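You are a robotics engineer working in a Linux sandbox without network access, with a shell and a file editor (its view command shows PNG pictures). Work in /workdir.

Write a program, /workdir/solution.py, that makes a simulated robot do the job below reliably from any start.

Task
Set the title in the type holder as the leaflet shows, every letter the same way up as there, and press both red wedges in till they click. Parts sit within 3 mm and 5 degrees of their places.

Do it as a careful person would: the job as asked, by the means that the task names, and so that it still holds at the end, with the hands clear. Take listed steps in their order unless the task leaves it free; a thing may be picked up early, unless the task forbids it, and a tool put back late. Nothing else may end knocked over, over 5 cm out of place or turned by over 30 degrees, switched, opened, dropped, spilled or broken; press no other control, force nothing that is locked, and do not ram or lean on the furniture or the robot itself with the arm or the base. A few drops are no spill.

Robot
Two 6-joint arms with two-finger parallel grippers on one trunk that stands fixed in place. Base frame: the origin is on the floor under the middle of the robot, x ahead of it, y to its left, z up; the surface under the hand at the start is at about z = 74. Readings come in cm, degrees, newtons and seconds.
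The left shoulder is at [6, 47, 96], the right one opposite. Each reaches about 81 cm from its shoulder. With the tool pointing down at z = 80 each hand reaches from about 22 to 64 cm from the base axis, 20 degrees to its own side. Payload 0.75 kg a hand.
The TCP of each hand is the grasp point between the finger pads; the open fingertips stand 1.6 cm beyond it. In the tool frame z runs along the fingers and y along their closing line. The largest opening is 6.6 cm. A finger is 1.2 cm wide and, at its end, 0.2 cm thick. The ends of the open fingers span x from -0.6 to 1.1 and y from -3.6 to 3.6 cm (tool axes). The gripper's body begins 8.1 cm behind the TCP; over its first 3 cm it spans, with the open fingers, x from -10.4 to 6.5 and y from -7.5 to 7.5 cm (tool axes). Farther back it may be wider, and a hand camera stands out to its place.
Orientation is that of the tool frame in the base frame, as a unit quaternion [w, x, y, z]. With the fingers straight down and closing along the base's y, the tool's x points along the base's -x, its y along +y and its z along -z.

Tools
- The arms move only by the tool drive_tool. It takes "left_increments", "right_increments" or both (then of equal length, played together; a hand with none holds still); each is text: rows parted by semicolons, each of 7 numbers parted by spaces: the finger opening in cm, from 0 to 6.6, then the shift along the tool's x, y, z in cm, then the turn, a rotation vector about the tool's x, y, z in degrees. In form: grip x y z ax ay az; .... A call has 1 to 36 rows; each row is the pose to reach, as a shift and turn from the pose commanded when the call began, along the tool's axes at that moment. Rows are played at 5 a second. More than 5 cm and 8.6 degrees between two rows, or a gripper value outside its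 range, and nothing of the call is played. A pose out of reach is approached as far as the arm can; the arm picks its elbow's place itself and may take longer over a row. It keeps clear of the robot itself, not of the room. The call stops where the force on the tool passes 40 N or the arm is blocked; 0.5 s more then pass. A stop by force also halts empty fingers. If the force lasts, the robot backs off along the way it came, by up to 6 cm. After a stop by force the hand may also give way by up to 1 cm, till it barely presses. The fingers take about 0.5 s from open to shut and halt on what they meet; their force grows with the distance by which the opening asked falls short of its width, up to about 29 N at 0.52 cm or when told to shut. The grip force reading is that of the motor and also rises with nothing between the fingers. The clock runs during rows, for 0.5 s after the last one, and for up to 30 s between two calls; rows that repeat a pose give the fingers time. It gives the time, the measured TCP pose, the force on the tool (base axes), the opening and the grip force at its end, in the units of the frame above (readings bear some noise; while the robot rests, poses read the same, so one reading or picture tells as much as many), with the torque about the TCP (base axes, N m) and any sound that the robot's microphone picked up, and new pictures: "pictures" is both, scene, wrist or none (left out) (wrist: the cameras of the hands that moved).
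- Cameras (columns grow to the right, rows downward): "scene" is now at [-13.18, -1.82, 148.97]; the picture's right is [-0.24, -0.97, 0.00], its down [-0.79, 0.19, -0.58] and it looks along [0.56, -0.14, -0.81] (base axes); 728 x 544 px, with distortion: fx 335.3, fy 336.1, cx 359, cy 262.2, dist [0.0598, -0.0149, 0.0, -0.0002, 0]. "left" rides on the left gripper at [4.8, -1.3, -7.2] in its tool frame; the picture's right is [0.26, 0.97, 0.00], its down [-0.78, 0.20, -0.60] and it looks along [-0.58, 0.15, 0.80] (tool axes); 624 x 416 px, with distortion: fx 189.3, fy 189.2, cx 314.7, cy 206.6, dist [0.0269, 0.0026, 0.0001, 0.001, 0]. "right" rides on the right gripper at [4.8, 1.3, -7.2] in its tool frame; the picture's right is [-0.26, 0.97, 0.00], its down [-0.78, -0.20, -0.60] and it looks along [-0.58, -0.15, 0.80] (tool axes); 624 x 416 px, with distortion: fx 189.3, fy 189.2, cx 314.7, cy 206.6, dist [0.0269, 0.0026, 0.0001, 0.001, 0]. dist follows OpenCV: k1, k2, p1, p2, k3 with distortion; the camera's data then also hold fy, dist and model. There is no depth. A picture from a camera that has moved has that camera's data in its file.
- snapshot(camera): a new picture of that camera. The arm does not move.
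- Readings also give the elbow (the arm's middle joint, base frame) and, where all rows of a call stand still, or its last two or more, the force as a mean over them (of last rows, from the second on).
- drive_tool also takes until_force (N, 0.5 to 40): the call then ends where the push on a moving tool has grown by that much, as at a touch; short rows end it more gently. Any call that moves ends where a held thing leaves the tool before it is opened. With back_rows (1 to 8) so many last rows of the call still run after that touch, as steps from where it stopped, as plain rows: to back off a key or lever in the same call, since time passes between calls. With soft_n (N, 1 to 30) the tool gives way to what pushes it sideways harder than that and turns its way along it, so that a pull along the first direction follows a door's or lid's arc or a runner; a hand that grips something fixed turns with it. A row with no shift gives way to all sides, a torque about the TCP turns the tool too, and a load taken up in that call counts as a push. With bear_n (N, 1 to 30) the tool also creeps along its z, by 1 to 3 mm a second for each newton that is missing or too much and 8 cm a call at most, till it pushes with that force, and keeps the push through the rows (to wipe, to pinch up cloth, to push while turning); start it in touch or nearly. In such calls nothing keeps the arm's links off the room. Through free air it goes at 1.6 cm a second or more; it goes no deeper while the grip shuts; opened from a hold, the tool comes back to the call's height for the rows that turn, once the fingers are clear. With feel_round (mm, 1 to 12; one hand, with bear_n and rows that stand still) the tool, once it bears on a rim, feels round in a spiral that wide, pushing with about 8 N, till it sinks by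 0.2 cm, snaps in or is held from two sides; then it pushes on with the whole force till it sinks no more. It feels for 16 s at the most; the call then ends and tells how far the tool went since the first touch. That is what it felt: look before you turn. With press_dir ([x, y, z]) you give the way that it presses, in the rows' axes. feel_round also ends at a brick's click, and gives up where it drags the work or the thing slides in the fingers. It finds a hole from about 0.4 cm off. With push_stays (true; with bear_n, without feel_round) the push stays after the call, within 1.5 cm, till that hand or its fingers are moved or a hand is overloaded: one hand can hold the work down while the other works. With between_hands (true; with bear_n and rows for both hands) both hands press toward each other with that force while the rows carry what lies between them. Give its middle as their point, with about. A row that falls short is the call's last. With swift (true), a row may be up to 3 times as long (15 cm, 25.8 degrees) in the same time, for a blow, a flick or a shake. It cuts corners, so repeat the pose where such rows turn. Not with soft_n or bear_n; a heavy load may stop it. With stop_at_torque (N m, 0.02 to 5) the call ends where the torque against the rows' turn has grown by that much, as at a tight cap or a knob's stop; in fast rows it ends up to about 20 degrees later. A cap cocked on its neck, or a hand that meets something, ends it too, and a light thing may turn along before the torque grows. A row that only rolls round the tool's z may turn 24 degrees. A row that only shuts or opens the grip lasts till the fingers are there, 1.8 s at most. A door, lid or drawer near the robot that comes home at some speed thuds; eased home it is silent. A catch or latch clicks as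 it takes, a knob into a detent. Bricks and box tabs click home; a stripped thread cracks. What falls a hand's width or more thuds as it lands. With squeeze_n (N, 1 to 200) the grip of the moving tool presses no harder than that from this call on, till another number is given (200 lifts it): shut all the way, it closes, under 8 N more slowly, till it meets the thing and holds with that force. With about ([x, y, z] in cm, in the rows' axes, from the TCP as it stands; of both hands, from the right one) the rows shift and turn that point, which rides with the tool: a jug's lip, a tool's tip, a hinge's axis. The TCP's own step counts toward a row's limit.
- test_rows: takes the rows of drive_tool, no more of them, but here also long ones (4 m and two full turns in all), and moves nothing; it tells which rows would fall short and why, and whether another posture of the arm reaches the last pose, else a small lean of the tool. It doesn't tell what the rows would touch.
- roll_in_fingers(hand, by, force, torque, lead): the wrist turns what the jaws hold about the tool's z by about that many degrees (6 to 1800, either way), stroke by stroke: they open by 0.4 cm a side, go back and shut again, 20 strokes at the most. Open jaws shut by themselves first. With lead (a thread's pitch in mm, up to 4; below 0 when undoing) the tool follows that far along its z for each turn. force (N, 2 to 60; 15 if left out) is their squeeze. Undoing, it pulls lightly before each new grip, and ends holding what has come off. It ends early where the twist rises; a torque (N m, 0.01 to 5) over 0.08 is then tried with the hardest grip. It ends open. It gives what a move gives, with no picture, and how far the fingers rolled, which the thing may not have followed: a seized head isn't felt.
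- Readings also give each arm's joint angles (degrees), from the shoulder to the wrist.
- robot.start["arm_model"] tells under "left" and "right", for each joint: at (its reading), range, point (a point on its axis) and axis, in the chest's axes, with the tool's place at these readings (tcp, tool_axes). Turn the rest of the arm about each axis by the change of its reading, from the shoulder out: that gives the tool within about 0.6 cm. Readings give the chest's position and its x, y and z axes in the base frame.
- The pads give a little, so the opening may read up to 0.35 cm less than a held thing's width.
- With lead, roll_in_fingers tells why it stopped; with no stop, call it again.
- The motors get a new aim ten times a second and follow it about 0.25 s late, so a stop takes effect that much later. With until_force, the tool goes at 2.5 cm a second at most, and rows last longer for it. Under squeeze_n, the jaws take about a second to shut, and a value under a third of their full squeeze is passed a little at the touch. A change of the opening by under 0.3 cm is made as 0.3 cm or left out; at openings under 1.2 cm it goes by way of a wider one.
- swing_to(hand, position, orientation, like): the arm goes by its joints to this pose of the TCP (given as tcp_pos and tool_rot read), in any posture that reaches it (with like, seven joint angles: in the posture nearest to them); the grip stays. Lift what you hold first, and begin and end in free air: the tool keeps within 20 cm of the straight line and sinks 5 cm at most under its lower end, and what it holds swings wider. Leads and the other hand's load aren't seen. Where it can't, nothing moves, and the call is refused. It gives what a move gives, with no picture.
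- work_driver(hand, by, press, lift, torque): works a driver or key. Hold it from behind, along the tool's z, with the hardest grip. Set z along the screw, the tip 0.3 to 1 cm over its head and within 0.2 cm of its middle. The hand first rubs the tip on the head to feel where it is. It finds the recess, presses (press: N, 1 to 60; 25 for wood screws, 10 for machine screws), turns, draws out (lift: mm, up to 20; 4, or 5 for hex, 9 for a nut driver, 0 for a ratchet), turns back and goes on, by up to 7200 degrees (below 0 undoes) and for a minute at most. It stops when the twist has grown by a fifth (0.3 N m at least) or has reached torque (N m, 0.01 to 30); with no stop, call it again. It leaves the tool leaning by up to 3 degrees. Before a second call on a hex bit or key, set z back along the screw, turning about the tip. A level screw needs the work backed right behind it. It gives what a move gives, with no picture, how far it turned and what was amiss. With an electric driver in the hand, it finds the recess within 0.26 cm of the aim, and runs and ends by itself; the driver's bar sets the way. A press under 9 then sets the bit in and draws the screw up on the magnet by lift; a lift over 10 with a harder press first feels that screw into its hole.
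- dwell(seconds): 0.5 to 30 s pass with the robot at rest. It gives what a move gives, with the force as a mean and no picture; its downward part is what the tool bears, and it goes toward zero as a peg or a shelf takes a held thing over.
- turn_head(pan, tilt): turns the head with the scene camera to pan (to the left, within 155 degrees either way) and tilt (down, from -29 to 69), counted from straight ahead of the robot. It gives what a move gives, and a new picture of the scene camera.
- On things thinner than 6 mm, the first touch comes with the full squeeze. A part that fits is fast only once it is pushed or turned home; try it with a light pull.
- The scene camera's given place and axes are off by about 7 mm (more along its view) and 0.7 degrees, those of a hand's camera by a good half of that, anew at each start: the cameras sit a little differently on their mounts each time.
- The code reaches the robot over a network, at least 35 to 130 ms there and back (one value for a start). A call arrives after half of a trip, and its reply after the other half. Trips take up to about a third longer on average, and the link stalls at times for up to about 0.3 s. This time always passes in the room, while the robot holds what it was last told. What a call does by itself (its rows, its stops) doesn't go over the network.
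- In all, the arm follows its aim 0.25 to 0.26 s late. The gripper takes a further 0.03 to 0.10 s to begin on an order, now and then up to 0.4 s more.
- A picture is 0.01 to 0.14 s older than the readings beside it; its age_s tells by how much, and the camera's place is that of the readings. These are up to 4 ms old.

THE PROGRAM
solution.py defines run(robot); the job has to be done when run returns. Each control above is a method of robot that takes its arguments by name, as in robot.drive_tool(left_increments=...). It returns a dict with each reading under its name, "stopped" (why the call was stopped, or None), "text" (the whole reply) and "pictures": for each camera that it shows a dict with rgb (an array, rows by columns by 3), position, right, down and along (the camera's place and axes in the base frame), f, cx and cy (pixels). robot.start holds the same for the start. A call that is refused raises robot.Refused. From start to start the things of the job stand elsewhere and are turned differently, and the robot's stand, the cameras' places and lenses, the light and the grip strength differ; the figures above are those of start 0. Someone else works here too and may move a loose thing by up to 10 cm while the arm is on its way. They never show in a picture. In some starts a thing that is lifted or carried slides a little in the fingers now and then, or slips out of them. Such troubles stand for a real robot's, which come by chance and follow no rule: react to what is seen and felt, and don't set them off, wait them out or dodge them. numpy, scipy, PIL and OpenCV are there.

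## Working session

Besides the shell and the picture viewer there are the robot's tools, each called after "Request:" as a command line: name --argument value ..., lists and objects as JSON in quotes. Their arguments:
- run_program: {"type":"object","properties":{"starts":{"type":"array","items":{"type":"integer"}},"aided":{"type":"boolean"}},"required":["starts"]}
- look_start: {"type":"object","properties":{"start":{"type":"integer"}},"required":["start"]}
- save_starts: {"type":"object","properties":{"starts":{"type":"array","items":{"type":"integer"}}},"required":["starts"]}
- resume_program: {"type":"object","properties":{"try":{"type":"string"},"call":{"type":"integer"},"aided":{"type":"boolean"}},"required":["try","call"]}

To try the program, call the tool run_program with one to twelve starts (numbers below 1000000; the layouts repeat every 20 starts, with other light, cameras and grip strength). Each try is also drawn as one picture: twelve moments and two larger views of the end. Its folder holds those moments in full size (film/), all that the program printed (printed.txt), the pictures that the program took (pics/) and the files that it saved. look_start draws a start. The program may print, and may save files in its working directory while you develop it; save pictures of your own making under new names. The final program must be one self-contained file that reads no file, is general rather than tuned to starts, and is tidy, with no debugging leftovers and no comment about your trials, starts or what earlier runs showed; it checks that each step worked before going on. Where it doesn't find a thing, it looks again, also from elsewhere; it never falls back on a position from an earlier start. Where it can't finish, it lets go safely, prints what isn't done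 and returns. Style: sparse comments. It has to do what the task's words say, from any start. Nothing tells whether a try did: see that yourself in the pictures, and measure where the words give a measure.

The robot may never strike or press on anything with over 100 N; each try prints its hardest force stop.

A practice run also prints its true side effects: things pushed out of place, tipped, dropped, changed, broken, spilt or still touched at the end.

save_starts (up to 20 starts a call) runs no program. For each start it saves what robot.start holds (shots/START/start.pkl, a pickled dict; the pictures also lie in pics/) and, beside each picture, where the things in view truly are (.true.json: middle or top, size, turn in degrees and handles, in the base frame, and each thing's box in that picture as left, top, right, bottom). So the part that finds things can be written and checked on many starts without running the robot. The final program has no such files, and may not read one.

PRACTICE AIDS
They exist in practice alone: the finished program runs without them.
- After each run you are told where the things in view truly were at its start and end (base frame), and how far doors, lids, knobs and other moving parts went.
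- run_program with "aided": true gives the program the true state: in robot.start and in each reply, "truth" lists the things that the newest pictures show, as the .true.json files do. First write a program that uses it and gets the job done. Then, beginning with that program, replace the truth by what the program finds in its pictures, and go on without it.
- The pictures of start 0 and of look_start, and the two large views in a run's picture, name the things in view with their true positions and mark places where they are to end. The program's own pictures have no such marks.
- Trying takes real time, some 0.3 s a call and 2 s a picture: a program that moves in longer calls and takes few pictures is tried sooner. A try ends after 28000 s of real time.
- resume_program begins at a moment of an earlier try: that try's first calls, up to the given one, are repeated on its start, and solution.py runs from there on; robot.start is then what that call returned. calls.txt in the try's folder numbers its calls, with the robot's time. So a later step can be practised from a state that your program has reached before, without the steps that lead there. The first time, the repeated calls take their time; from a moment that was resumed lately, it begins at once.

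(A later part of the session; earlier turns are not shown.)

```bash
cd /workdir && cat src/a_base.py src/b_vision.py
```

```text
"""Sets the cover title in the type holder and locks both rows with the red wedges.

Units are cm and degrees. Poses are 4 x 4 matrices, twists are (shift, rotation vector).
"""
import os, pickle, time, traceback  # DBG
import copy
import itertools

import cv2
import numpy as np
from scipy import ndimage
from scipy.spatial.transform import Rotation

inv = np.linalg.inv
norm = np.linalg.norm
UP = np.array([0.0, 0.0, 1.0])
np.set_printoptions(suppress=True, linewidth=200, precision=2); cv2.setNumThreads(1)  # DBG
def say(*a): print(*a, file=open('log.txt', 'a'))  # DBG
SHOTS = []  # DBG


# ---------------------------------------------------------------- geometry

def pose(shift=(0, 0, 0), turn=(0, 0, 0)):
    T = np.eye(4)
    T[:3, :3] = cv2.Rodrigues(np.radians(np.array(turn, float)))[0]
    T[:3, 3] = shift
    return T


def frame(origin, axes):
    T = pose(origin)
    T[:3, :3] = Rotation.from_matrix(np.array(axes, float).T).as_matrix()
    return T


def twist(v):
    return pose(v[:3], v[3:])


def untwist(T):
    return np.r_[T[:3, 3], Rotation.from_matrix(T[:3, :3]).as_rotvec(degrees=True)]


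def adjoint(T):
    A = np.zeros((6, 6))
    A[:3, :3] = A[3:, 3:] = T[:3, :3]
    A[:3, 3:] = np.radians(np.cross(T[:3, 3], T[:3, :3].T).T)
    return A


def apply(T, points):
    return np.asarray(points, float) @ T[:3, :3].T + T[:3, 3]


def flat(x, y, z, yaw):
    return pose((x, y, z), (0, 0, yaw))


def yaw_of(T):
    return np.degrees(np.arctan2(T[1, 0] - T[0, 1], T[0, 0] + T[1, 1]))


def tilt_of(T):
    return np.degrees(np.arccos(np.clip(T[2, 2], -1, 1)))


def lifted(T, height):
    return pose((0, 0, height)) @ T


def spread(*sigmas):
    return np.diag(np.square(np.array(sigmas, float)))


def doubt_in(T, axes, *sigmas):
    """Covariance of pose T, from standard deviations along and about the axes of another frame."""
    A = adjoint(inv(T) @ axes)
    return A @ spread(*sigmas) @ A.T


def ease(rows):
    """Fractions of a move with a soft start and end, none longer than 1 / rows."""
    s = np.linspace(0, 1, int(np.ceil(1.4 * rows + 1e-3)) + 1)[1:]
    return s - 0.06 * np.sin(2 * np.pi * s)


def hand_pose(position, yaw, lean):
    """Fingers down, closing along y at yaw 0; the wrist leans toward +x by lean."""
    return pose(position, (0, 0, yaw)) @ pose(turn=(0, 180 + lean, 0))


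class Chain:
    """Nominal kinematics of one arm, over its six real joints."""
    JOINTS = [0, 1, 3, 4, 5, 6]

    def __init__(self, start, side):
        model = start['arm_model'][side]
        chest = np.array(start['chest position'], float)
        self.zero, self.limits, points, axes = (
            np.array(model[key], float)[self.JOINTS] for key in ('at', 'range', 'point', 'axis'))
        self.points = points + chest
        self.axes = axes / norm(axes, axis=1, keepdims=True)
        self.tool = frame(model['tcp'] + chest, model['tool_axes'])
        self.bones = norm(np.diff(self.points[[1, 2, 4]], axis=0), axis=1)
        self.wrist_in_tool = apply(inv(self.tool), self.points[4])
        self.hand_length = norm(self.wrist_in_tool)
        self.bias = self.zero[:3] - self.arm_angles(self.tool)
        self.forearm = frame((0, 0, 0), [*self.axes[3:5], np.cross(*self.axes[3:5])])[:3, :3]

    def forward(self, q):
        """Tool pose and the Jacobian in base axes."""
        T, axes, points = np.eye(4), [], []
        for axis, point, angle in zip(self.axes, self.points, q - self.zero):
            axes.append(T[:3, :3] @ axis)
            points.append(T[:3, :3] @ point + T[:3, 3])
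            step = pose(turn=axis * angle)
            step[:3, 3] = point - step[:3, :3] @ point
            T = T @ step
        T = T @ self.tool
        return T, np.vstack([np.radians(np.cross(axes, T[:3, 3] - np.array(points))).T, np.transpose(axes)])

    def wrist(self, T):
        return apply(T, self.wrist_in_tool) - self.points[1]

    def arm_angles(self, T):
        x, y, z = out = self.wrist(T)
        (a, b), reach = self.bones, norm(out)
        upper, lower = np.arccos(np.clip((reach ** 2 + np.array([1, -1]) * (a * a - b * b)) / (2 * reach * self.bones), -1, 1))
        return np.degrees([np.arctan2(y, x) * self.axes[0, 2], np.arctan2(np.hypot(x, y), z) - upper, upper + lower])

    def inverse(self, T, near=None):
        """Joint angles for a pose, with the wrist bent down or else as near as can be to the given ones."""
        q = self.arm_angles(T) + self.bias
        turns = q - self.zero[:3]
        arm = pose(turn=self.axes[0] * turns[0]) @ pose(turn=self.axes[1] * turns[1:].sum())
        R = (arm.T @ T @ inv(self.tool) @ pose(turn=self.axes[4] * self.zero[4]))[:3, :3]
        R = self.forearm.T @ R @ self.forearm
        wrist = np.degrees([np.arctan2(R[1, 0], -R[2, 0]), np.arccos(np.clip(R[0, 0], -1, 1)), np.arctan2(R[0, 1], R[0, 2])])
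        q = np.r_[q, wrist + self.zero[3:] * [1, 0, 1]]
        if near is None:
            return (q + 180) % 360 - 180
        flipped = q * [1, 1, 1, 1, -1, 1] + [0, 0, 0, 180, 0, 180]
        return near + min(((option - near + 180) % 360 - 180 for option in (q, flipped)), key=norm)

    def levers(self, q):
        """Torque of a weight at the tool about each joint, on a 30 cm scale."""
        return -np.degrees(self.forward(q)[1][2]) / 30


# ---------------------------------------------------------------- pictures

def blur(a, sigma):
    return cv2.GaussianBlur(a, (0, 0), sigma).reshape(a.shape[0], a.shape[1], -1)


class View:
    """An undistorted picture; free marks the pixels that show the scene."""

    def __init__(self, picture, gains=1):
        self.K = np.array([[picture['f'], 0, picture['cx']],
                           [0, picture.get('fy', picture['f']), picture['cy']], [0, 0, 1.0]])
        h, w = picture['rgb'].shape[:2]
        dist = np.array(picture.get('dist', np.zeros(5)), float)
        u, v = cv2.initUndistortRectifyMap(self.K, dist, None, self.K, (w, h), cv2.CV_32FC1)
        self.img = cv2.remap((picture['rgb'] * gains).astype(np.float32), u, v, cv2.INTER_CUBIC,
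                             borderMode=cv2.BORDER_REPLICATE).clip(0, 255)
        self.free = ((u > 1) & (v > 1) & (u < w - 2) & (v < h - 2)).astype(np.uint8)
        self.grain = np.median(np.square(blur(self.img, 0.7) - blur(self.img, 2.5)).sum(2))
        self.camera = frame(picture['position'], [picture['right'], picture['down'], picture['along']])

    def project(self, points):
        return points[:, :2] / points[:, 2:].clip(0.3) * self.K[[0, 1], [0, 1]] + self.K[:2, 2]

    def outline(self, X, points):
        uv = self.project(apply(X, points))
        return uv[cv2.convexHull(uv.astype(np.float32), returnPoints=False)[:, 0]]

    def without(self, solids, margin=2):
        """This view with some convex solids, given by their corners, blanked out."""
        view = copy.copy(self)
        view.free = self.free.copy()
        for corners in solids:
            polygon = [np.round(self.outline(inv(self.camera), corners)).astype(np.int32)]
            cv2.fillPoly(view.free, polygon, 0)
            cv2.polylines(view.free, polygon, True, 0, 2 * margin + 1)
        return view

    def rectify(self, plane, half, step):
        """The plane z = 0 of a frame seen from above (rows along x), and where it is visible."""
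        x, y = np.meshgrid(*(np.arange(-round(h / step), round(h / step) + 1) * step for h in half), indexing='ij')
        points = apply(inv(self.camera) @ plane, np.c_[x.ravel(), y.ravel(), 0 * x.ravel()])
        uv = self.project(points).reshape(*x.shape, 2).astype(np.float32)
        seen = cv2.remap(self.free, uv, None, cv2.INTER_NEAREST) * (points[:, 2] > 0.5).reshape(x.shape)
        return cv2.remap(self.img, uv, None, cv2.INTER_LINEAR), seen.astype(np.float32)


def in_front(polygon, near=0.6):
    if polygon[:, 2].min() >= near:
        return polygon
    kept = []
    for a, b in zip(polygon, np.roll(polygon, -1, 0)):
        if a[2] >= near:
            kept.append(a)
        if (a[2] - near) * (b[2] - near) < 0:
            kept.append(a + (b - a) * (near - a[2]) / (b[2] - a[2]))
    return np.array(kept)


class Patch:
    """A window of a view at 1/k size, band-passed so that only edges count."""
    FINE = 4

    def __init__(self, view, corners, k):
        self.view, self.k = view, k
        uv = view.project(apply(inv(view.camera), corners))
        self.low, high = (np.clip(p, 0, view.free.shape[::-1]).astype(int)
                          for p in (uv.min(0) - 6 * k - 2, uv.max(0) + 6 * k + 2))
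        self.w, self.h = w, h = (high - self.low) // k
        self.empty = min(w, h) < 6
        if self.empty:
            return
        window = np.s_[self.low[1]:self.low[1] + h * k, self.low[0]:self.low[0] + w * k]
        self.raw, mask = (cv2.resize(a[window].astype(np.float32), (w, h), interpolation=cv2.INTER_AREA)
                          for a in (view.img, view.free))
        self.mask = (mask > 0.99).astype(np.float32)[..., None]
        self.inner = cv2.erode(self.mask, np.ones((3, 3), np.uint8)) > 0
        self.shares = [blur(self.mask, sigma) + 1e-6 for sigma in (0.7, 2.5)]
        self.edges, self.weight = self.band(self.raw), np.ones((h, w), np.float32)
        self.cell = (np.arange(h * self.FINE) // self.FINE * w)[:, None] + np.arange(w * self.FINE) // self.FINE
        u, v = np.meshgrid(*((low + k * (np.arange(n) + 0.5) - 0.5 - view.K[i, 2]) / view.K[i, i]
                             for i, (low, n) in enumerate(zip(self.low, (w, h)))))
        self.rays = np.dstack([u, v, np.ones_like(u)])

    def band(self, a):
        a = a * self.mask
        return blur(a, 0.7) / self.shares[0] - blur(a, 2.5) / self.shares[1]

    def draw(self, faces, X):
        """How much of each pixel each shade covers, and the inverse depth."""
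        n = self.FINE
        labels = np.zeros((self.h * n, self.w * n), np.uint8)
        planes, shades, paint = [np.zeros(3)], {None: 0}, [0]
        eye = inv(X)[:3, 3]
        for corners, normal, shade in faces:
            if (eye - corners[0]) @ normal <= 0:
                continue
            polygon = in_front(apply(X, corners))
            if len(polygon) < 3:
                continue
            uv = (self.view.project(polygon) - self.low + 0.5) / self.k * n - 0.5
            cv2.fillPoly(labels, [np.round(uv * 16).astype(np.int32)], len(planes), 8, 4)
            normal = X[:3, :3] @ normal
            planes.append(normal / (normal @ polygon[0]))
            paint.append(shades.setdefault(shade, len(shades)))
        bins = self.cell * len(shades) + np.array(paint)[labels]
        cover = np.bincount(bins.ravel(), minlength=self.w * self.h * len(shades)).astype(np.float32) / n ** 2
        nearness = (np.array(planes)[labels[n // 2::n, n // 2::n]] * self.rays).sum(2).clip(0, 1)
        return (blur(cover.reshape(self.h, self.w, -1), 0.8 / self.k),
                cv2.dilate(nearness.astype(np.float32), np.ones((5, 5), np.uint8)))

    def compare(self, faces, T):
        """Draws the shape in the colours that suit best.

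        Returns the normal equations for a better pose, and the sums for the correlation of the edges.
        """
        X = inv(self.view.camera) @ T
        cover, nearness = self.draw(faces, X)
        basis = self.band(cover)
        inside = self.inner & (nearness > 1e-3)
        use = inside & (np.abs(basis).max(2) > 0.02)
        if use.sum() < 20:
            return np.zeros((6, 7)), np.zeros(3)
        a, seen = basis[use], self.edges[use]
        grain = self.view.grain / self.k
        for _ in range(2):
            weighted = a.T * self.weight[use]
            solver = np.linalg.solve(weighted @ a + 0.02 * np.eye(a.shape[1]), weighted)
            drawn = basis @ (solver @ seen).astype(np.float32)
            rest = self.edges - drawn
            slopes = [cv2.Sobel(drawn, -1, *d) / 8 for d in ((1, 0), (0, 1))]
            energy, misfit = (blur(e.sum(2, keepdims=True) * self.mask, 1.5)[..., 0]
                              for e in (slopes[0] ** 2 + slopes[1] ** 2, rest ** 2))
            energy += 2 + grain
            self.weight = 1 / (1 + misfit / energy)
        rays, near = self.rays[use], nearness[use][:, None]
        points, J = apply(inv(X), rays / near), 0
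        for i in (0, 1):
            flow = (X[i, :3] - rays[:, i, None] * X[2, :3]) * near * self.view.K[i, i] / self.k
            J = J - slopes[i][use][:, :, None] * np.c_[flow, np.radians(np.cross(points, flow))][:, None]
        J = J.reshape(len(a), -1)
        J = (J - a @ (solver @ J)).reshape(-1, 6)
        weighted = J.T * np.repeat((self.weight / energy)[use], 3) * 0.015
        Patch.last = (self, drawn, rest, use, inside, energy, misfit)  # DBG
        seen, drawn = (b[use].ravel() / np.repeat(np.sqrt(energy[use]), 3) for b in (self.edges, drawn))
        return weighted @ np.c_[J, rest[use].ravel()], np.array([seen @ drawn, seen @ seen - (grain / energy[use]).sum(), drawn @ drawn])


def fit(views, faces, T, doubt, levels=(2, 1), rounds=10):
    """Moves a shape from pose T (covariance doubt, in its own axes) till its drawing matches the pictures.

    Returns the pose, its information matrix and the correlation.
    """
    corners = np.vstack([f[0] for f in faces])
    start, trust = T, inv(doubt)
    for k in levels:
        patches, last = [Patch(view, apply(T, corners), k) for view in views], np.zeros(6)
        for _ in range(rounds):
            terms = [(np.zeros((6, 7)), np.zeros(3))] + [patch.compare(faces, T) for patch in patches if not patch.empty]
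            equations, (both, seen, drawn) = map(sum, zip(*terms))
            info, pull = equations[:, :6], equations[:, 6] + trust @ untwist(inv(T) @ start)
            step = np.linalg.solve(info + trust + 0.015 * spread(1, 1, 1, 0.14, 0.14, 0.14), pull)
            last = step + 0.6 * last * (last @ pull > 0)
            T = T @ twist(last)
            if step @ pull < 1e-5 * drawn:
                break
    return T, info, both / np.sqrt(max(seen, drawn) * drawn + 1e-9)


def correlate(image, seen, template):
    """Normalised correlation over the visible pixels, lowered where few are visible."""
    def slide(a, b):
        return cv2.matchTemplate(np.ascontiguousarray(a, np.float32), np.ascontiguousarray(b, np.float32), cv2.TM_CCORR)
    ones = np.ones(template.shape[:2])
    n = slide(seen, ones) + 1e-3
    both = image_var = template_var = 0
    for a, t in zip(np.moveaxis(image, 2, 0), np.moveaxis(template, 2, 0)):
        a_sum, t_sum = slide(a * seen, ones), slide(seen, t)
        both = both + slide(a * seen, t) - a_sum * t_sum / n
        image_var = image_var + slide(a * a * seen, ones) - a_sum ** 2 / n
        template_var = template_var + slide(seen, t * t) - t_sum ** 2 / n
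    return both / np.sqrt((image_var + 1e-3 * n + 1) * (template_var + 1e-3 * n + 1)) * (n / ones.size) ** 0.25


def tone(img):
    """Log brightness and warmth."""
    r, g, b = np.moveaxis(np.log(img + 8), -1, 0)
    return np.stack([g, 2 * (r - b)], -1)
```

```bash
cd /workdir && cat src/c_shapes.py src/d_arm.py
```

```text
# ---------------------------------------------------------------- shapes

def face(corners, outward, shade):
    corners = np.array(corners, float)
    normal = np.cross(corners, np.roll(corners, -1, 0)).sum(0)
    return corners, normal / norm(normal) * np.sign(normal @ outward), shade


def rect(x0, x1, y0, y1, z):
    return np.array([[x0, y0, z], [x1, y0, z], [x1, y1, z], [x0, y1, z]], float)


def slab(x, y, z):
    return rect(-x, x, -y, y, z)


def walls(low, high, shade, outward=1):
    middle = low.mean(0)
    quads = [np.array([low[i - 1], low[i], high[i], high[i - 1]]) for i in range(len(low))]
    return [face(q, outward * (q.mean(0) - middle) * [1, 1, 0], (shade, i)) for i, q in enumerate(quads)]


# The holder's frame lies on the table under its middle; x points to the handle, y to the wedges.
FLOOR, RIM, ROW_X, ROW_HALF, END = 0.92, 2.0, 2.19, 1.31, 6.385


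def holder_faces():
    lip, wide, long = 0.12, 4.49, 7.5
    faces = walls(slab(4.76, 9, 0), slab(4.76, 9, FLOOR), 'out') + [face(slab(4.76, 9, FLOOR), UP, 'plate')]
    ring = np.radians(np.arange(0, 360, 36))
    faces += [face(np.c_[x + 0.39 * np.cos(ring), y + 0.39 * np.sin(ring), 0 * ring + FLOOR + 0.18], UP, 'screw')
              for x in (-3.6, 3.6) for y in (-8.29, 8.29)]
    for x in (-ROW_X, ROW_X):
        bottom = slab(ROW_HALF, END, FLOOR) + [x, 0, 0]
        faces += [face(bottom, UP, 'floor')] + walls(bottom, bottom + [0, 0, RIM - lip - FLOOR], 'in', -1)
    faces += walls(slab(wide, long, FLOOR), slab(wide, long, RIM), 'out')
    for s in (-1, 1):
        faces.append(face([(-wide, s * END, RIM - lip), (wide, s * END, RIM - lip),
                           (wide, s * (END + lip), RIM), (-wide, s * (END + lip), RIM)], UP, ('end lip', s)))
    for s in (-1, 1):
        for x in (s * ROW_HALF - ROW_X, s * ROW_HALF + ROW_X):
            faces.append(face([(x, -END, RIM - lip), (x, END, RIM - lip),
                               (x + s * lip, END, RIM), (x + s * lip, -END, RIM)], UP, ('side lip', s)))
    faces.append(face(slab(ROW_X - ROW_HALF - lip, END, RIM), UP, 'top'))
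    for s in (-1, 1):
        faces.append(face(rect(s * (ROW_X + ROW_HALF + lip), s * wide, -END, END, RIM), UP, 'top'))
        faces.append(face(rect(-wide, wide, s * (END + lip), s * long, RIM), UP, 'top'))
    return faces


HOLDER = holder_faces()


def holder_height(x, y):
    in_row = (np.abs(np.abs(x) - ROW_X) < ROW_HALF) & (np.abs(y) < END)
    walled = (np.abs(x) < 4.49) & (np.abs(y) < 7.5) & ~in_row | (x > 4) & (x < 11.5) & (np.abs(y) < 1)
    return np.where(walled, RIM, FLOOR * ((np.abs(x) < 4.76) & (np.abs(y) < 9)))


# Convex pieces of a finger in tool axes, with y counted outward from the pad.
TIP = np.array([0.32, 0, 1.6])
FINGER = [np.array([(-0.17, 0.01, 1.6), (0.81, 0.01, 1.6), (-0.17, 0.19, 1.6), (0.81, 0.19, 1.6),
                    (-2.69, 0.72, -5.4), (-2.59, 0.72, -5.8), (-2.29, 0.72, -6.0), (-2.69, 1.5, -5.4),
                    (2.02, 1.86, -4.3), (2.02, 2.75, -4.3)]),
          np.array([(1.67 + 1.07 * np.cos(a), y, 1.07 * np.sin(a) - 5.01)
                    for a in np.radians([80, 55, 30, 5, -20, -45, -70, 180]) for y in (1.86, 2.65)])]
FINGER_ROOT = np.array([(x, y, z) for x, inner in ((-1.8, 0.7), (2.2, 1.3)) for y in (inner, 3.2) for z in (-5.6, -8)])

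# Outermost points of the gripper's body and of the housing on its back.
HAND = np.array([(x, y, z) for x in (-3, 3) for y in (-7.5, 0, 7.5) for z in (-8.1, -12)]
                + [(x, y, z) for x, z in ((-10.4, -9.6), (-9, -13), (-6.5, -8.6), (6.5, -8.1)) for y in (-2.2, 2.2)])


def both_fingers(pieces, gap):
    return [(piece + [0, gap / 2, 0]) * [1, s, 1] for piece in pieces for s in (-1, 1)]


# A part's frame lies under its middle and has the holder's axes when the part is set the right way up.
WIDTH = {'P': 1.7, 'O': 2.2, 'C': 2.0, 'K': 1.9, 'E': 1.6, 'T': 1.8, 'M': 2.4, 'spacer': 1.3, 'wedge': 1.4}
LETTERS = 'POCKETM'
HEIGHT = {**dict.fromkeys(LETTERS, 2.3), 'spacer': 1.9, 'wedge': 3.3}
SYMMETRIC = ('O', 'spacer', 'wedge')
DEPTH, HEAD, GALLEY = 2.5, (2.17, 1.17), (10.5, 6.0, 0.8)


def arc(x, y, rx, ry, first, last):
    t = np.radians(np.linspace(first, last, abs(last - first) // 22 + 2))
    return np.c_[x + rx * np.sin(t), y + ry * np.cos(t)]


def ribbon(line, cap):
    line = np.array(line, float)
    along = np.diff(line, axis=0)
    along /= norm(along, axis=1, keepdims=True)
    line[0] -= cap * along[0]
    line[-1] += cap * along[-1]
    side = (np.vstack([along[:1], along]) + np.vstack([along, along[-1:]]))[:, ::-1] * [1, -1]
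    side *= 0.33 / (side ** 2).sum(1, keepdims=True)
    return np.vstack([line + side, (line - side)[::-1]])


def glyph(kind):
    """Outlines of the strokes; x is up and y the reading direction, so they look mirrored from above."""
    a, b, r = WIDTH[kind] / 2 - 0.27, 0.77, 0.445
    stem, top = [(-b, -a), (b, -a)], [(b, -a), (b, a)]
    strokes = {'P': [stem, [(b, -a), *arc(b - r, a - r, r, r, 90, -90), (b - 2 * r, -a)]],
               'O': [arc(0, 0, b, a, 0, 360)],
               'C': [arc(0, 0, b, a, 45, 315)],
               'K': [stem, [(-0.15, -a), (b, a)], [(0.03, 0.3 - a), (-b, a)]],
               'E': [stem, top, [(-b, -a), (-b, a)], [(0, -a), (0, a - 0.09)]],
               'T': [top, [(b, 0), (-b, 0)]],
               'M': [stem, [(-b, a), (b, a)], [(b, -a), (-0.4, 0)], [(b, a), (-0.4, 0)]]}[kind]
    return [ribbon(line, 0 if kind == 'O' else 0.13) for line in strokes]


def part_faces(kind):
    x, y, top = DEPTH / 2, WIDTH[kind] / 2, HEIGHT[kind]
    base = [face(slab(x, 0.34 if kind == 'wedge' else y, 0), -UP, 'base')]
    if kind == 'spacer':
        return base + walls(slab(x, y, 0), slab(x, y, top), 'side') + [face(slab(x, y, top), UP, 'top')]
    if kind == 'wedge':
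        hx, hy = HEAD[0] / 2, HEAD[1] / 2
        crown = slab(hx - 0.125, hy - 0.125, top)
        return (base + walls(slab(x, 0.34, 0), slab(x, y, 0.53), 'taper') + walls(slab(x, y, 0.53), slab(x, y, 1.3), 'side')
                + [face(slab(x, y, 1.3), UP, 'step')] + walls(slab(hx, hy, 1.3), slab(hx, hy, top - 0.125), 'head')
                + walls(slab(hx, hy, top - 0.125), crown, 'bevel') + [face(crown, UP, 'top')])
    faces = base + walls(slab(x, y, 0), slab(x, y, 2.11), 'side')
    faces += [face(slab(x + 0.03, y + 0.03, 2.11), UP, 'rim'), face(slab(x - 0.055, y - 0.055, 2.11), UP, 'top')]
    return faces + [face(np.c_[line, np.full(len(line), z)], UP, shade)
                    for z, shade in ((2.17, 'flank'), (top, 'glyph')) for line in glyph(kind)]


FACES = {kind: part_faces(kind) for kind in WIDTH}
BOX = {kind: np.vstack([slab(DEPTH / 2, WIDTH[kind] / 2, z) for z in (0, HEIGHT[kind])]) for kind in WIDTH}
BLOCK = {kind: walls(box[:4], box[4:], 'side') + [face(box[4:], UP, 'top'), face(box[:4], -UP, 'base')]
         for kind, box in BOX.items()}

# The ways a part can rest: upright, on one of its four sides, on its head.
STANCES = [pose(turn=turn) for turn in ((0, 0, 0), (90, 0, 0), (-90, 0, 0), (0, 90, 0), (0, -90, 0), (180, 0, 0))]


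class Part:
    def __init__(self, kind, T, score=0.0):
        self.kind, self.pose, self.score = kind, T, score
        self.corners = apply(T, BOX[kind])
        self.middle = self.corners.mean(0)
        self.stance = max(STANCES, key=lambda stance: stance[2, :3] @ T[2, :3])
        self.upright = tilt_of(T) < 8

    def __repr__(self): return '%s(%.1f %.1f %.2f %.0f%s q%.2f)' % (self.kind, *self.middle[:2], self.corners[:, 2].min(), yaw_of(self.pose @ inv(self.stance)), '' if self.upright else ' up%s' % self.pose[2, :3], self.score)  # DBG

    def apart(self, point):
        return norm(self.middle[:2] - point[:2])

    def on_holder(self):
        return abs(self.middle[0]) < 5.2 and abs(self.middle[1]) < 9.5


def resting(kind, stance, x, y, z, yaw):
    """Pose of a part that rests at height z with its middle over x, y."""
    corners = apply(stance, BOX[kind])
    return flat(x, y, z, yaw) @ pose(-np.r_[corners.mean(0)[:2], corners[:, 2].min()]) @ stance


# ---------------------------------------------------------------- arms

class Trouble(Exception):
    """A step did not work."""


class Dropped(Trouble):
    """The part has left the fingers."""


class Calibration:
    """Kalman filter over the holder's pose and, for each arm, joint offsets, sag and camera mount."""
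    PART = {'left': slice(6, 24), 'right': slice(24, 42)}

    def __init__(self):
        arm = [1.0, 1.2, 1.5, 2, 2.5, 3] + [0.01, 0.4, 0.4, 0.4, 0.4, 0.01] + [0.04, 0.04, 0.08, 0.2, 0.2, 0.1]
        self.x = np.zeros(42)
        self.P = spread(1.5, 1.5, 0.5, 0.05, 0.05, 3, *arm, *arm)
        self.origin = np.eye(4)

    def holder(self):
        return self.origin @ twist(self.x[:6])

    def linearise(self, view):
        """The holder as this view should see it, and how that depends on the state."""
        arm = view.arm
        tool, J = arm.chain.forward(view.q + arm.offsets(view.q))
        X = inv(tool @ arm.mount()) @ self.holder()
        to_tool = np.kron(np.eye(2), tool[:3, :3].T)
        joints = -adjoint(inv(arm.mount() @ X)) @ to_tool @ J
        A = np.eye(6, 42)
        A[:, self.PART[arm.side]] = np.hstack([joints, joints * arm.chain.levers(view.q), -adjoint(inv(X))])
        return X, A, 0.06 ** 2 * joints @ joints.T

    def doubt(self, view):
        _, A, noise = self.linearise(view)
        return A @ self.P @ A.T + 4 * noise + spread(0.08, 0.08, 0.08, 0.2, 0.2, 0.2)

    def learn(self, view, T, info):
        seen, before = inv(view.camera) @ T, self.x.copy()
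        blur_of_fit = inv(info + 1e-3 * np.eye(6)) + spread(0.02, 0.02, 0.04, 0.15, 0.15, 0.05)
        self.P[6:, 6:] += np.kron(np.eye(2), spread(*[0.03] * 6, *[0] * 12))
        for _ in range(3):
            X, A, noise = self.linearise(view)
            gain = self.P @ A.T @ inv(A @ self.P @ A.T + noise + blur_of_fit)
            self.x = before + gain @ (untwist(inv(X) @ seen) + A @ (self.x - before))
        self.P -= gain @ A @ self.P
        view.camera, view.tool = view.arm.camera_at(view.q), view.arm.tool_at(view.q)
        return view.camera @ seen


class Arm:
    """Moves the true tool in the holder's frame: the commands make up for joint offsets, droop and friction."""
    STIFFNESS = np.array([2, 4.3, 4, 0.96, 1.1, 0.25])  # N m a degree

    def __init__(self, robot, side, calibration):
        self.robot, self.side, self.calibration = robot, side, calibration
        self.sign = 1 if side == 'left' else -1
        self.chain = Chain(robot.start, side)
        self.absorb(robot.start)
        self.command = self.reading
        self.grip, self.load, self.clicks, self.gains = min(self.gap, 6.6), None, 0, np.ones(3)
        self.nominal_mount = self.base_mount = inv(self.reading) @ View(robot.start['pictures'][side]).camera
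        # Per joint: reading - command = lag . (1, lever, -direction of travel)
        self.lag = np.array([[0, 0, 0.25], [-0.6, 1.05, 0.78], [0.2, 0.3, 0.48],
                             [0, 0.8, 0.16], [0, 0.2, 0.1], [0, 0, 0.3]])
        self.lag_doubt = np.array([spread(0.2, 0.1, 0.15)] * 6)

    def absorb(self, reply):
        self.reply = reply
        w, x, y, z = reply[self.side + '_tool_rot']
        self.reading = pose(reply[self.side + '_tcp_pos'], Rotation.from_quat([x, y, z, w]).as_rotvec(degrees=True))
        self.q = self.chain.inverse(self.reading, np.array(reply[self.side + '_joint angles'])[Chain.JOINTS])
        self.gap = reply[self.side + '_finger_gap']
        self.force = np.array(reply[self.side + '_ft_force'], float)

    def offsets(self, q):
        x = self.calibration.x[Calibration.PART[self.side]]
        return x[:6] + x[6:12] * self.chain.levers(q)

    def mount(self):
        return self.base_mount @ twist(self.calibration.x[Calibration.PART[self.side]][12:])

    def tool_at(self, q):
        return inv(self.calibration.holder()) @ self.chain.forward(q + self.offsets(q))[0]

    def camera_at(self, q):
        return self.tool_at(q) @ self.mount()

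    def tool(self):
        return self.tool_at(self.q)

    def joints_for(self, T, near=None):
        q = self.chain.inverse(self.calibration.holder() @ T, near)
        return q - self.offsets(q)

    def strain(self, T):
        """How awkward a pose is for this arm; infinite out of reach."""
        if not 24 < norm(self.chain.wrist(self.calibration.holder() @ T)) < 60.3:
            return np.inf
        q = self.joints_for(T)
        room = np.minimum(q - self.chain.limits[:, 0], self.chain.limits[:, 1] - q)
        if q[2] < 28 or room.min() < 1 or room[5] < 12 or q[4] < 12 or abs(q[3]) > 100:
            return np.inf
        return max(0, 7 - room[1]) / 3 + max(0, 30 - q[4]) / 10 + max(0, 35 - room[5]) / 30

    def leeway(self, q):
        """Degrees that the joints are short of their limits, or the elbow of being stretched."""
        return min(*(q - self.chain.limits[:, 0]), *(self.chain.limits[:, 1] - q), q[2] - 22)

    def lag_terms(self, q, direction):
        return np.c_[np.ones(6), self.chain.levers(q), -direction]

    def drive(self, poses, grips, picture=False, **options):
        rows = [' '.join('%.4f' % v for v in (grip, *untwist(inv(self.command) @ T))) for T, grip in zip(poses, grips)]
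        if picture:
            options['pictures'] = 'wrist'
        self.absorb(self.robot.drive_tool(**{self.side + '_increments': ';'.join(rows)}, **options))
        self.grip = grips[-1]
        whole = not self.reply['stopped'] and 'out of reach' not in self.reply['text']
        self.command = poses[-1] if whole else self.reading
        heard = [line for line in self.reply['text'].splitlines() if line.startswith('heard')]
        self.clicks += any('snap' in line or 'click' in line for line in heard)
        if not whole or heard: say('   !!', self.reply['time_s'], heard, self.reply['stopped'], [l for l in self.reply['text'].split('\n') if 'reach' in l])  # DBG
        if self.load is not None and self.gap < self.load - 0.8:
            raise Dropped('a part slipped out of the fingers')
        return whole

    def line(self, *goals, speed=3.0):
        """Joint path along straight lines through the goals; speed in cm a row."""
        here, path = self.tool(), [self.q]
        for goal in goals:
            shift, turn = goal[:3, 3] - here[:3, 3], untwist(inv(here) @ goal)[3:]
            for s in ease(max(norm(shift) / speed, norm(turn) / 6.5)):
                path.append(self.joints_for(pose(s * shift) @ here @ pose(turn=s * turn), path[-1]))
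            here = goal
        return path[1:]

    def sweep(self, q, goal, speed=3.0):
        """Joint path that turns the joints evenly and changes the tool's height evenly."""
        start, end, path = self.tool_at(q), self.joints_for(goal), []
        for s in ease(max(norm((goal - start)[:3, 3]) / speed, np.abs(end - q).max() / 7)):
            between = q + s * (end - q)
            T = self.tool_at(between)
            T[2, 3] = start[2, 3] + s * (goal[2, 3] - start[2, 3])
            path.append(self.joints_for(T, between))
        return path

    def follow(self, path, grip=None, hold=1, touching=False, picture=False, **options):
        """Plays a joint path. False if it was cut short."""
        grip, before, goal = self.grip if grip is None else grip, self.q, path[-1]
        directions = np.clip(np.diff([self.q] + path, axis=0) / 0.03, -1, 1)
        directions = [directions[0], *directions, *[directions[-1]] * hold]
        commands = self.evened([self.aim(q, d) for q, d in zip([self.q] + path + [goal] * hold, directions)])
        whole = True
        while commands and whole:
            count = 36 if len(commands) <= 36 else 30
            batch, commands = commands[:count], commands[count:]
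            whole = self.drive(batch, [grip] * len(batch), picture and not commands, **options)
        if whole and not touching:
            self.learn_lag(goal, directions[-1], norm(goal - before))
        G = self.tool_at(goal); say('   mv', self.side[0], 't%.0f' % self.reply['time_s'], G[:3, 3], 'err', (self.tool() - G)[:3, 3], '%.1f' % norm(untwist(inv(self.tool()) @ G)[3:]), 'F', self.reply[self.side + '_ft_force'], 'g', self.gap)  # DBG
        return whole

    def move(self, *goals, speed=3.0, **options):
        return self.follow(self.line(*goals, speed=speed), **options)

    def aim(self, q, direction):
        """The command that brings the joints to q when they arrive in this direction."""
        command = q - (self.lag_terms(q, direction) * self.lag).sum(1)
        command[2] = max(command[2], 19)
        return self.chain.forward(command)[0]

    def evened(self, commands):
        """Splits rows that are longer than a row may be."""
        rows = [self.command]
        for T in commands:
            last, step = rows[-1], untwist(inv(rows[-1]) @ T)
            n = int(max(norm(step[:3]) / 4.8, norm(step[3:]) / 8.3)) + 1
            rows += [last @ twist(step * i / n) for i in range(1, n + 1)]
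        return rows[1:]

    def learn_lag(self, goal, direction, travel):
        for j, terms in enumerate(self.lag_terms(goal, direction)):
            P = self.lag_doubt[j]
            P += spread(0.02 + 0.002 * min(travel, 60), 0, 0.01)
            if abs(direction[j]) == 1:
                gain = P @ terms / (terms @ P @ terms + 0.05 ** 2)
                self.lag[j] += gain * np.clip(self.q[j] - goal[j], -0.6, 0.6)
                P -= np.outer(gain, terms @ P)

    def nudged(self, command, shift):
        """The command with the wrist, which has little friction, turned for the level part of a shift.

        Also returns the height that is still to be made up by the arm.
        """
        length = self.chain.hand_length
        rest, x, y = np.linalg.solve(np.c_[UP, self.tool()[:3, :2]], shift)
        turn = np.degrees(np.clip([-y, x, 0], -0.9, 0.9) / (length + 2))
        return command @ pose((0, 0, -length), turn) @ pose((0, 0, length)), rest

    def glide(self, *commands, rows=2, **options):
        poses = [self.command]
        for command in commands:
            last, step = poses[-1], untwist(inv(poses[-1]) @ command)
            poses += [last @ twist(step * (i + 1) / rows) for i in range(rows)]
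        return self.drive(poses[1:] + poses[-1:], [self.grip] * len(poses), **options)

    def creep(self, shift, **options):
        """Carries a descent on by a small shift; returns how far it fell short in height."""
        here = self.tool()
        command, rest = self.nudged(self.command, shift)
        self.glide(lifted(command, min(rest, 0)), rows=int(norm(shift) / 0.35) + 1, **options)
        say('   creep', shift, 'err', (self.tool() - here)[:3, 3] - shift, 'F', self.force)  # DBG
        return (self.tool() - here)[2, 3] - shift[2]

    def wiggle(self, middle, sway):
        self.glide(*(self.nudged(self.command, middle + s * sway)[0] for s in (1, -1, 0)), rows=3)

    def bear_down(self, newtons, shift):
        """Adds to a straight downward push, while the wrist makes a small level shift."""
        torques = np.degrees(self.chain.forward(self.q)[1][2]) / 100 * -newtons
        before, after = (self.chain.forward(self.q + step)[0] for step in (0, torques / self.STIFFNESS))
        return self.glide(self.nudged(after @ inv(before) @ self.command, shift)[0])

    def relax(self, grip, **options):
        """Takes the push out of the joints, then sets the fingers."""
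        rows, self.load = self.evened([self.aim(self.q, np.zeros(6))] * 2), None
        return self.drive(rows + rows[-1:] * 2, [self.grip] * len(rows) + [grip] * 2, **options)

    def swing(self, T):
        q = self.joints_for(T)
        self.command = self.chain.forward(q)[0]
        x, y, z, w = Rotation.from_matrix(self.command[:3, :3]).as_quat().tolist()
        self.absorb(self.robot.swing_to(hand=self.side, position=self.command[:3, 3].tolist(),
                                        orientation=[w, x, y, z], like=np.insert(q, 2, 0).tolist()))

    def fingers(self, grip, rows=2, **options):
        return self.drive([self.command] * rows, [grip] * rows, **options)

    def look(self):
        if self.side not in (self.reply.get('pictures') or {}):
            self.absorb(self.robot.snapshot(camera=self.side))
        view = View(self.reply['pictures'][self.side], self.gains)
        view.arm, view.q, view.gap, view.whole = self, self.q, self.gap, view.free
        view.camera, view.tool = self.camera_at(self.q), self.tool()
        pieces = both_fingers([FINGER[0], np.vstack([FINGER[0][4:], FINGER[1], FINGER_ROOT])], self.gap)
        view.tag = getattr(self, 'tag', ''); SHOTS.append(dict(side=self.side, reply=self.reply, q=self.q, camera=view.camera, tool=view.tool, gains=self.gains, mount=self.mount(), holder=self.calibration.holder(), tag=getattr(self, 'tag', '')))  # DBG
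        return view.without([apply(view.tool, piece) for piece in pieces])


def finger_outline(view):
    """Sub-pixel points where the dark fingers stand against a light background."""
    grey = view.img.mean(2)
    light = np.percentile(grey[280:400, 290:335], 80)
    dark = np.median(grey[view.free < view.whole])
    blobs = ndimage.label(grey < (light + dark) / 2)[0]
    mask = np.isin(blobs, blobs[-20][blobs[-20] > 0]).astype(np.uint8)
    contours = cv2.findContours(mask, cv2.RETR_EXTERNAL, cv2.CHAIN_APPROX_NONE)[0]
    if not contours:
        return np.zeros((0, 2))
    points = np.vstack(contours)[:, 0]
    normals = np.stack([cv2.Sobel(blur(grey, 1), -1, *d)[points[:, 1], points[:, 0]] for d in ((1, 0), (0, 1))], 1)
    normals /= norm(normals, axis=1, keepdims=True) + 1e-9
    across = points[:, None] + np.arange(-3, 3.1, 0.25)[:, None] * normals[:, None]
    profile = ndimage.map_coordinates(grey, across.T[::-1], order=1, mode='nearest').T
    inside, outside = profile[:, :2].mean(1), profile[:, -2:].mean(1)
    shift = 3.125 - 0.25 * (profile - inside[:, None]).sum(1) / (outside - inside + 1e-6)
    u, v = (points - view.K[:2, 2]).T
    near_tips = (np.abs(u) < 90) & (v < 30)
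    good = (outside > 0.85 * light) & (np.abs(shift) < 1.5) & (np.abs(u) < 250) & (v < 180)
    return (points + shift[:, None] * normals)[good & (near_tips | (np.arange(len(u)) % 6 == 0))]


def calibrate_mount(arm):
    """Finds where the camera sits on the hand from the outline of the fingers at three openings."""
    shots = []
    for grip in (6.6, 4.2, 2.5):
        arm.fingers(grip, picture=True)
        view = arm.look()
        shots.append((view, finger_outline(view)))
    if min(len(points) for _, points in shots) < 60:
        return False

    def misfit(x):
        rows = []
        for view, points in shots:
            distances = []
            for piece in both_fingers(FINGER, view.gap):
                hull = view.outline(inv(arm.nominal_mount @ twist(x)), piece)
                normals = (np.roll(hull, -1, 0) - hull)[:, ::-1] * [1, -1]
                normals /= norm(normals, axis=1, keepdims=True) + 1e-9
                distances.append((points @ normals.T - (hull * normals).sum(1)).max(1))
            rows.append(np.min(distances, 0))
        return np.concatenate(rows)

    x, trust = np.zeros(6), inv(spread(*[0.15] * 6))
    for scale in np.repeat([10, 3, 1, 0.5], 6):
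        rest = misfit(x)
        J = np.stack([(misfit(x + d) - rest) / 0.005 for d in 0.005 * np.eye(6)], 1)
        weighted = J.T / (1 + (rest / scale) ** 2)
        x -= np.linalg.solve(weighted @ J + trust, weighted @ rest + trust @ x)
    agreeing = np.mean(np.abs(misfit(x)) < 0.6)
    say('mount', arm.side, x, '%.2f' % agreeing, len(rest))  # DBG
    if agreeing > 0.55:
        arm.base_mount = arm.nominal_mount @ twist(x)
    return agreeing > 0.55
```

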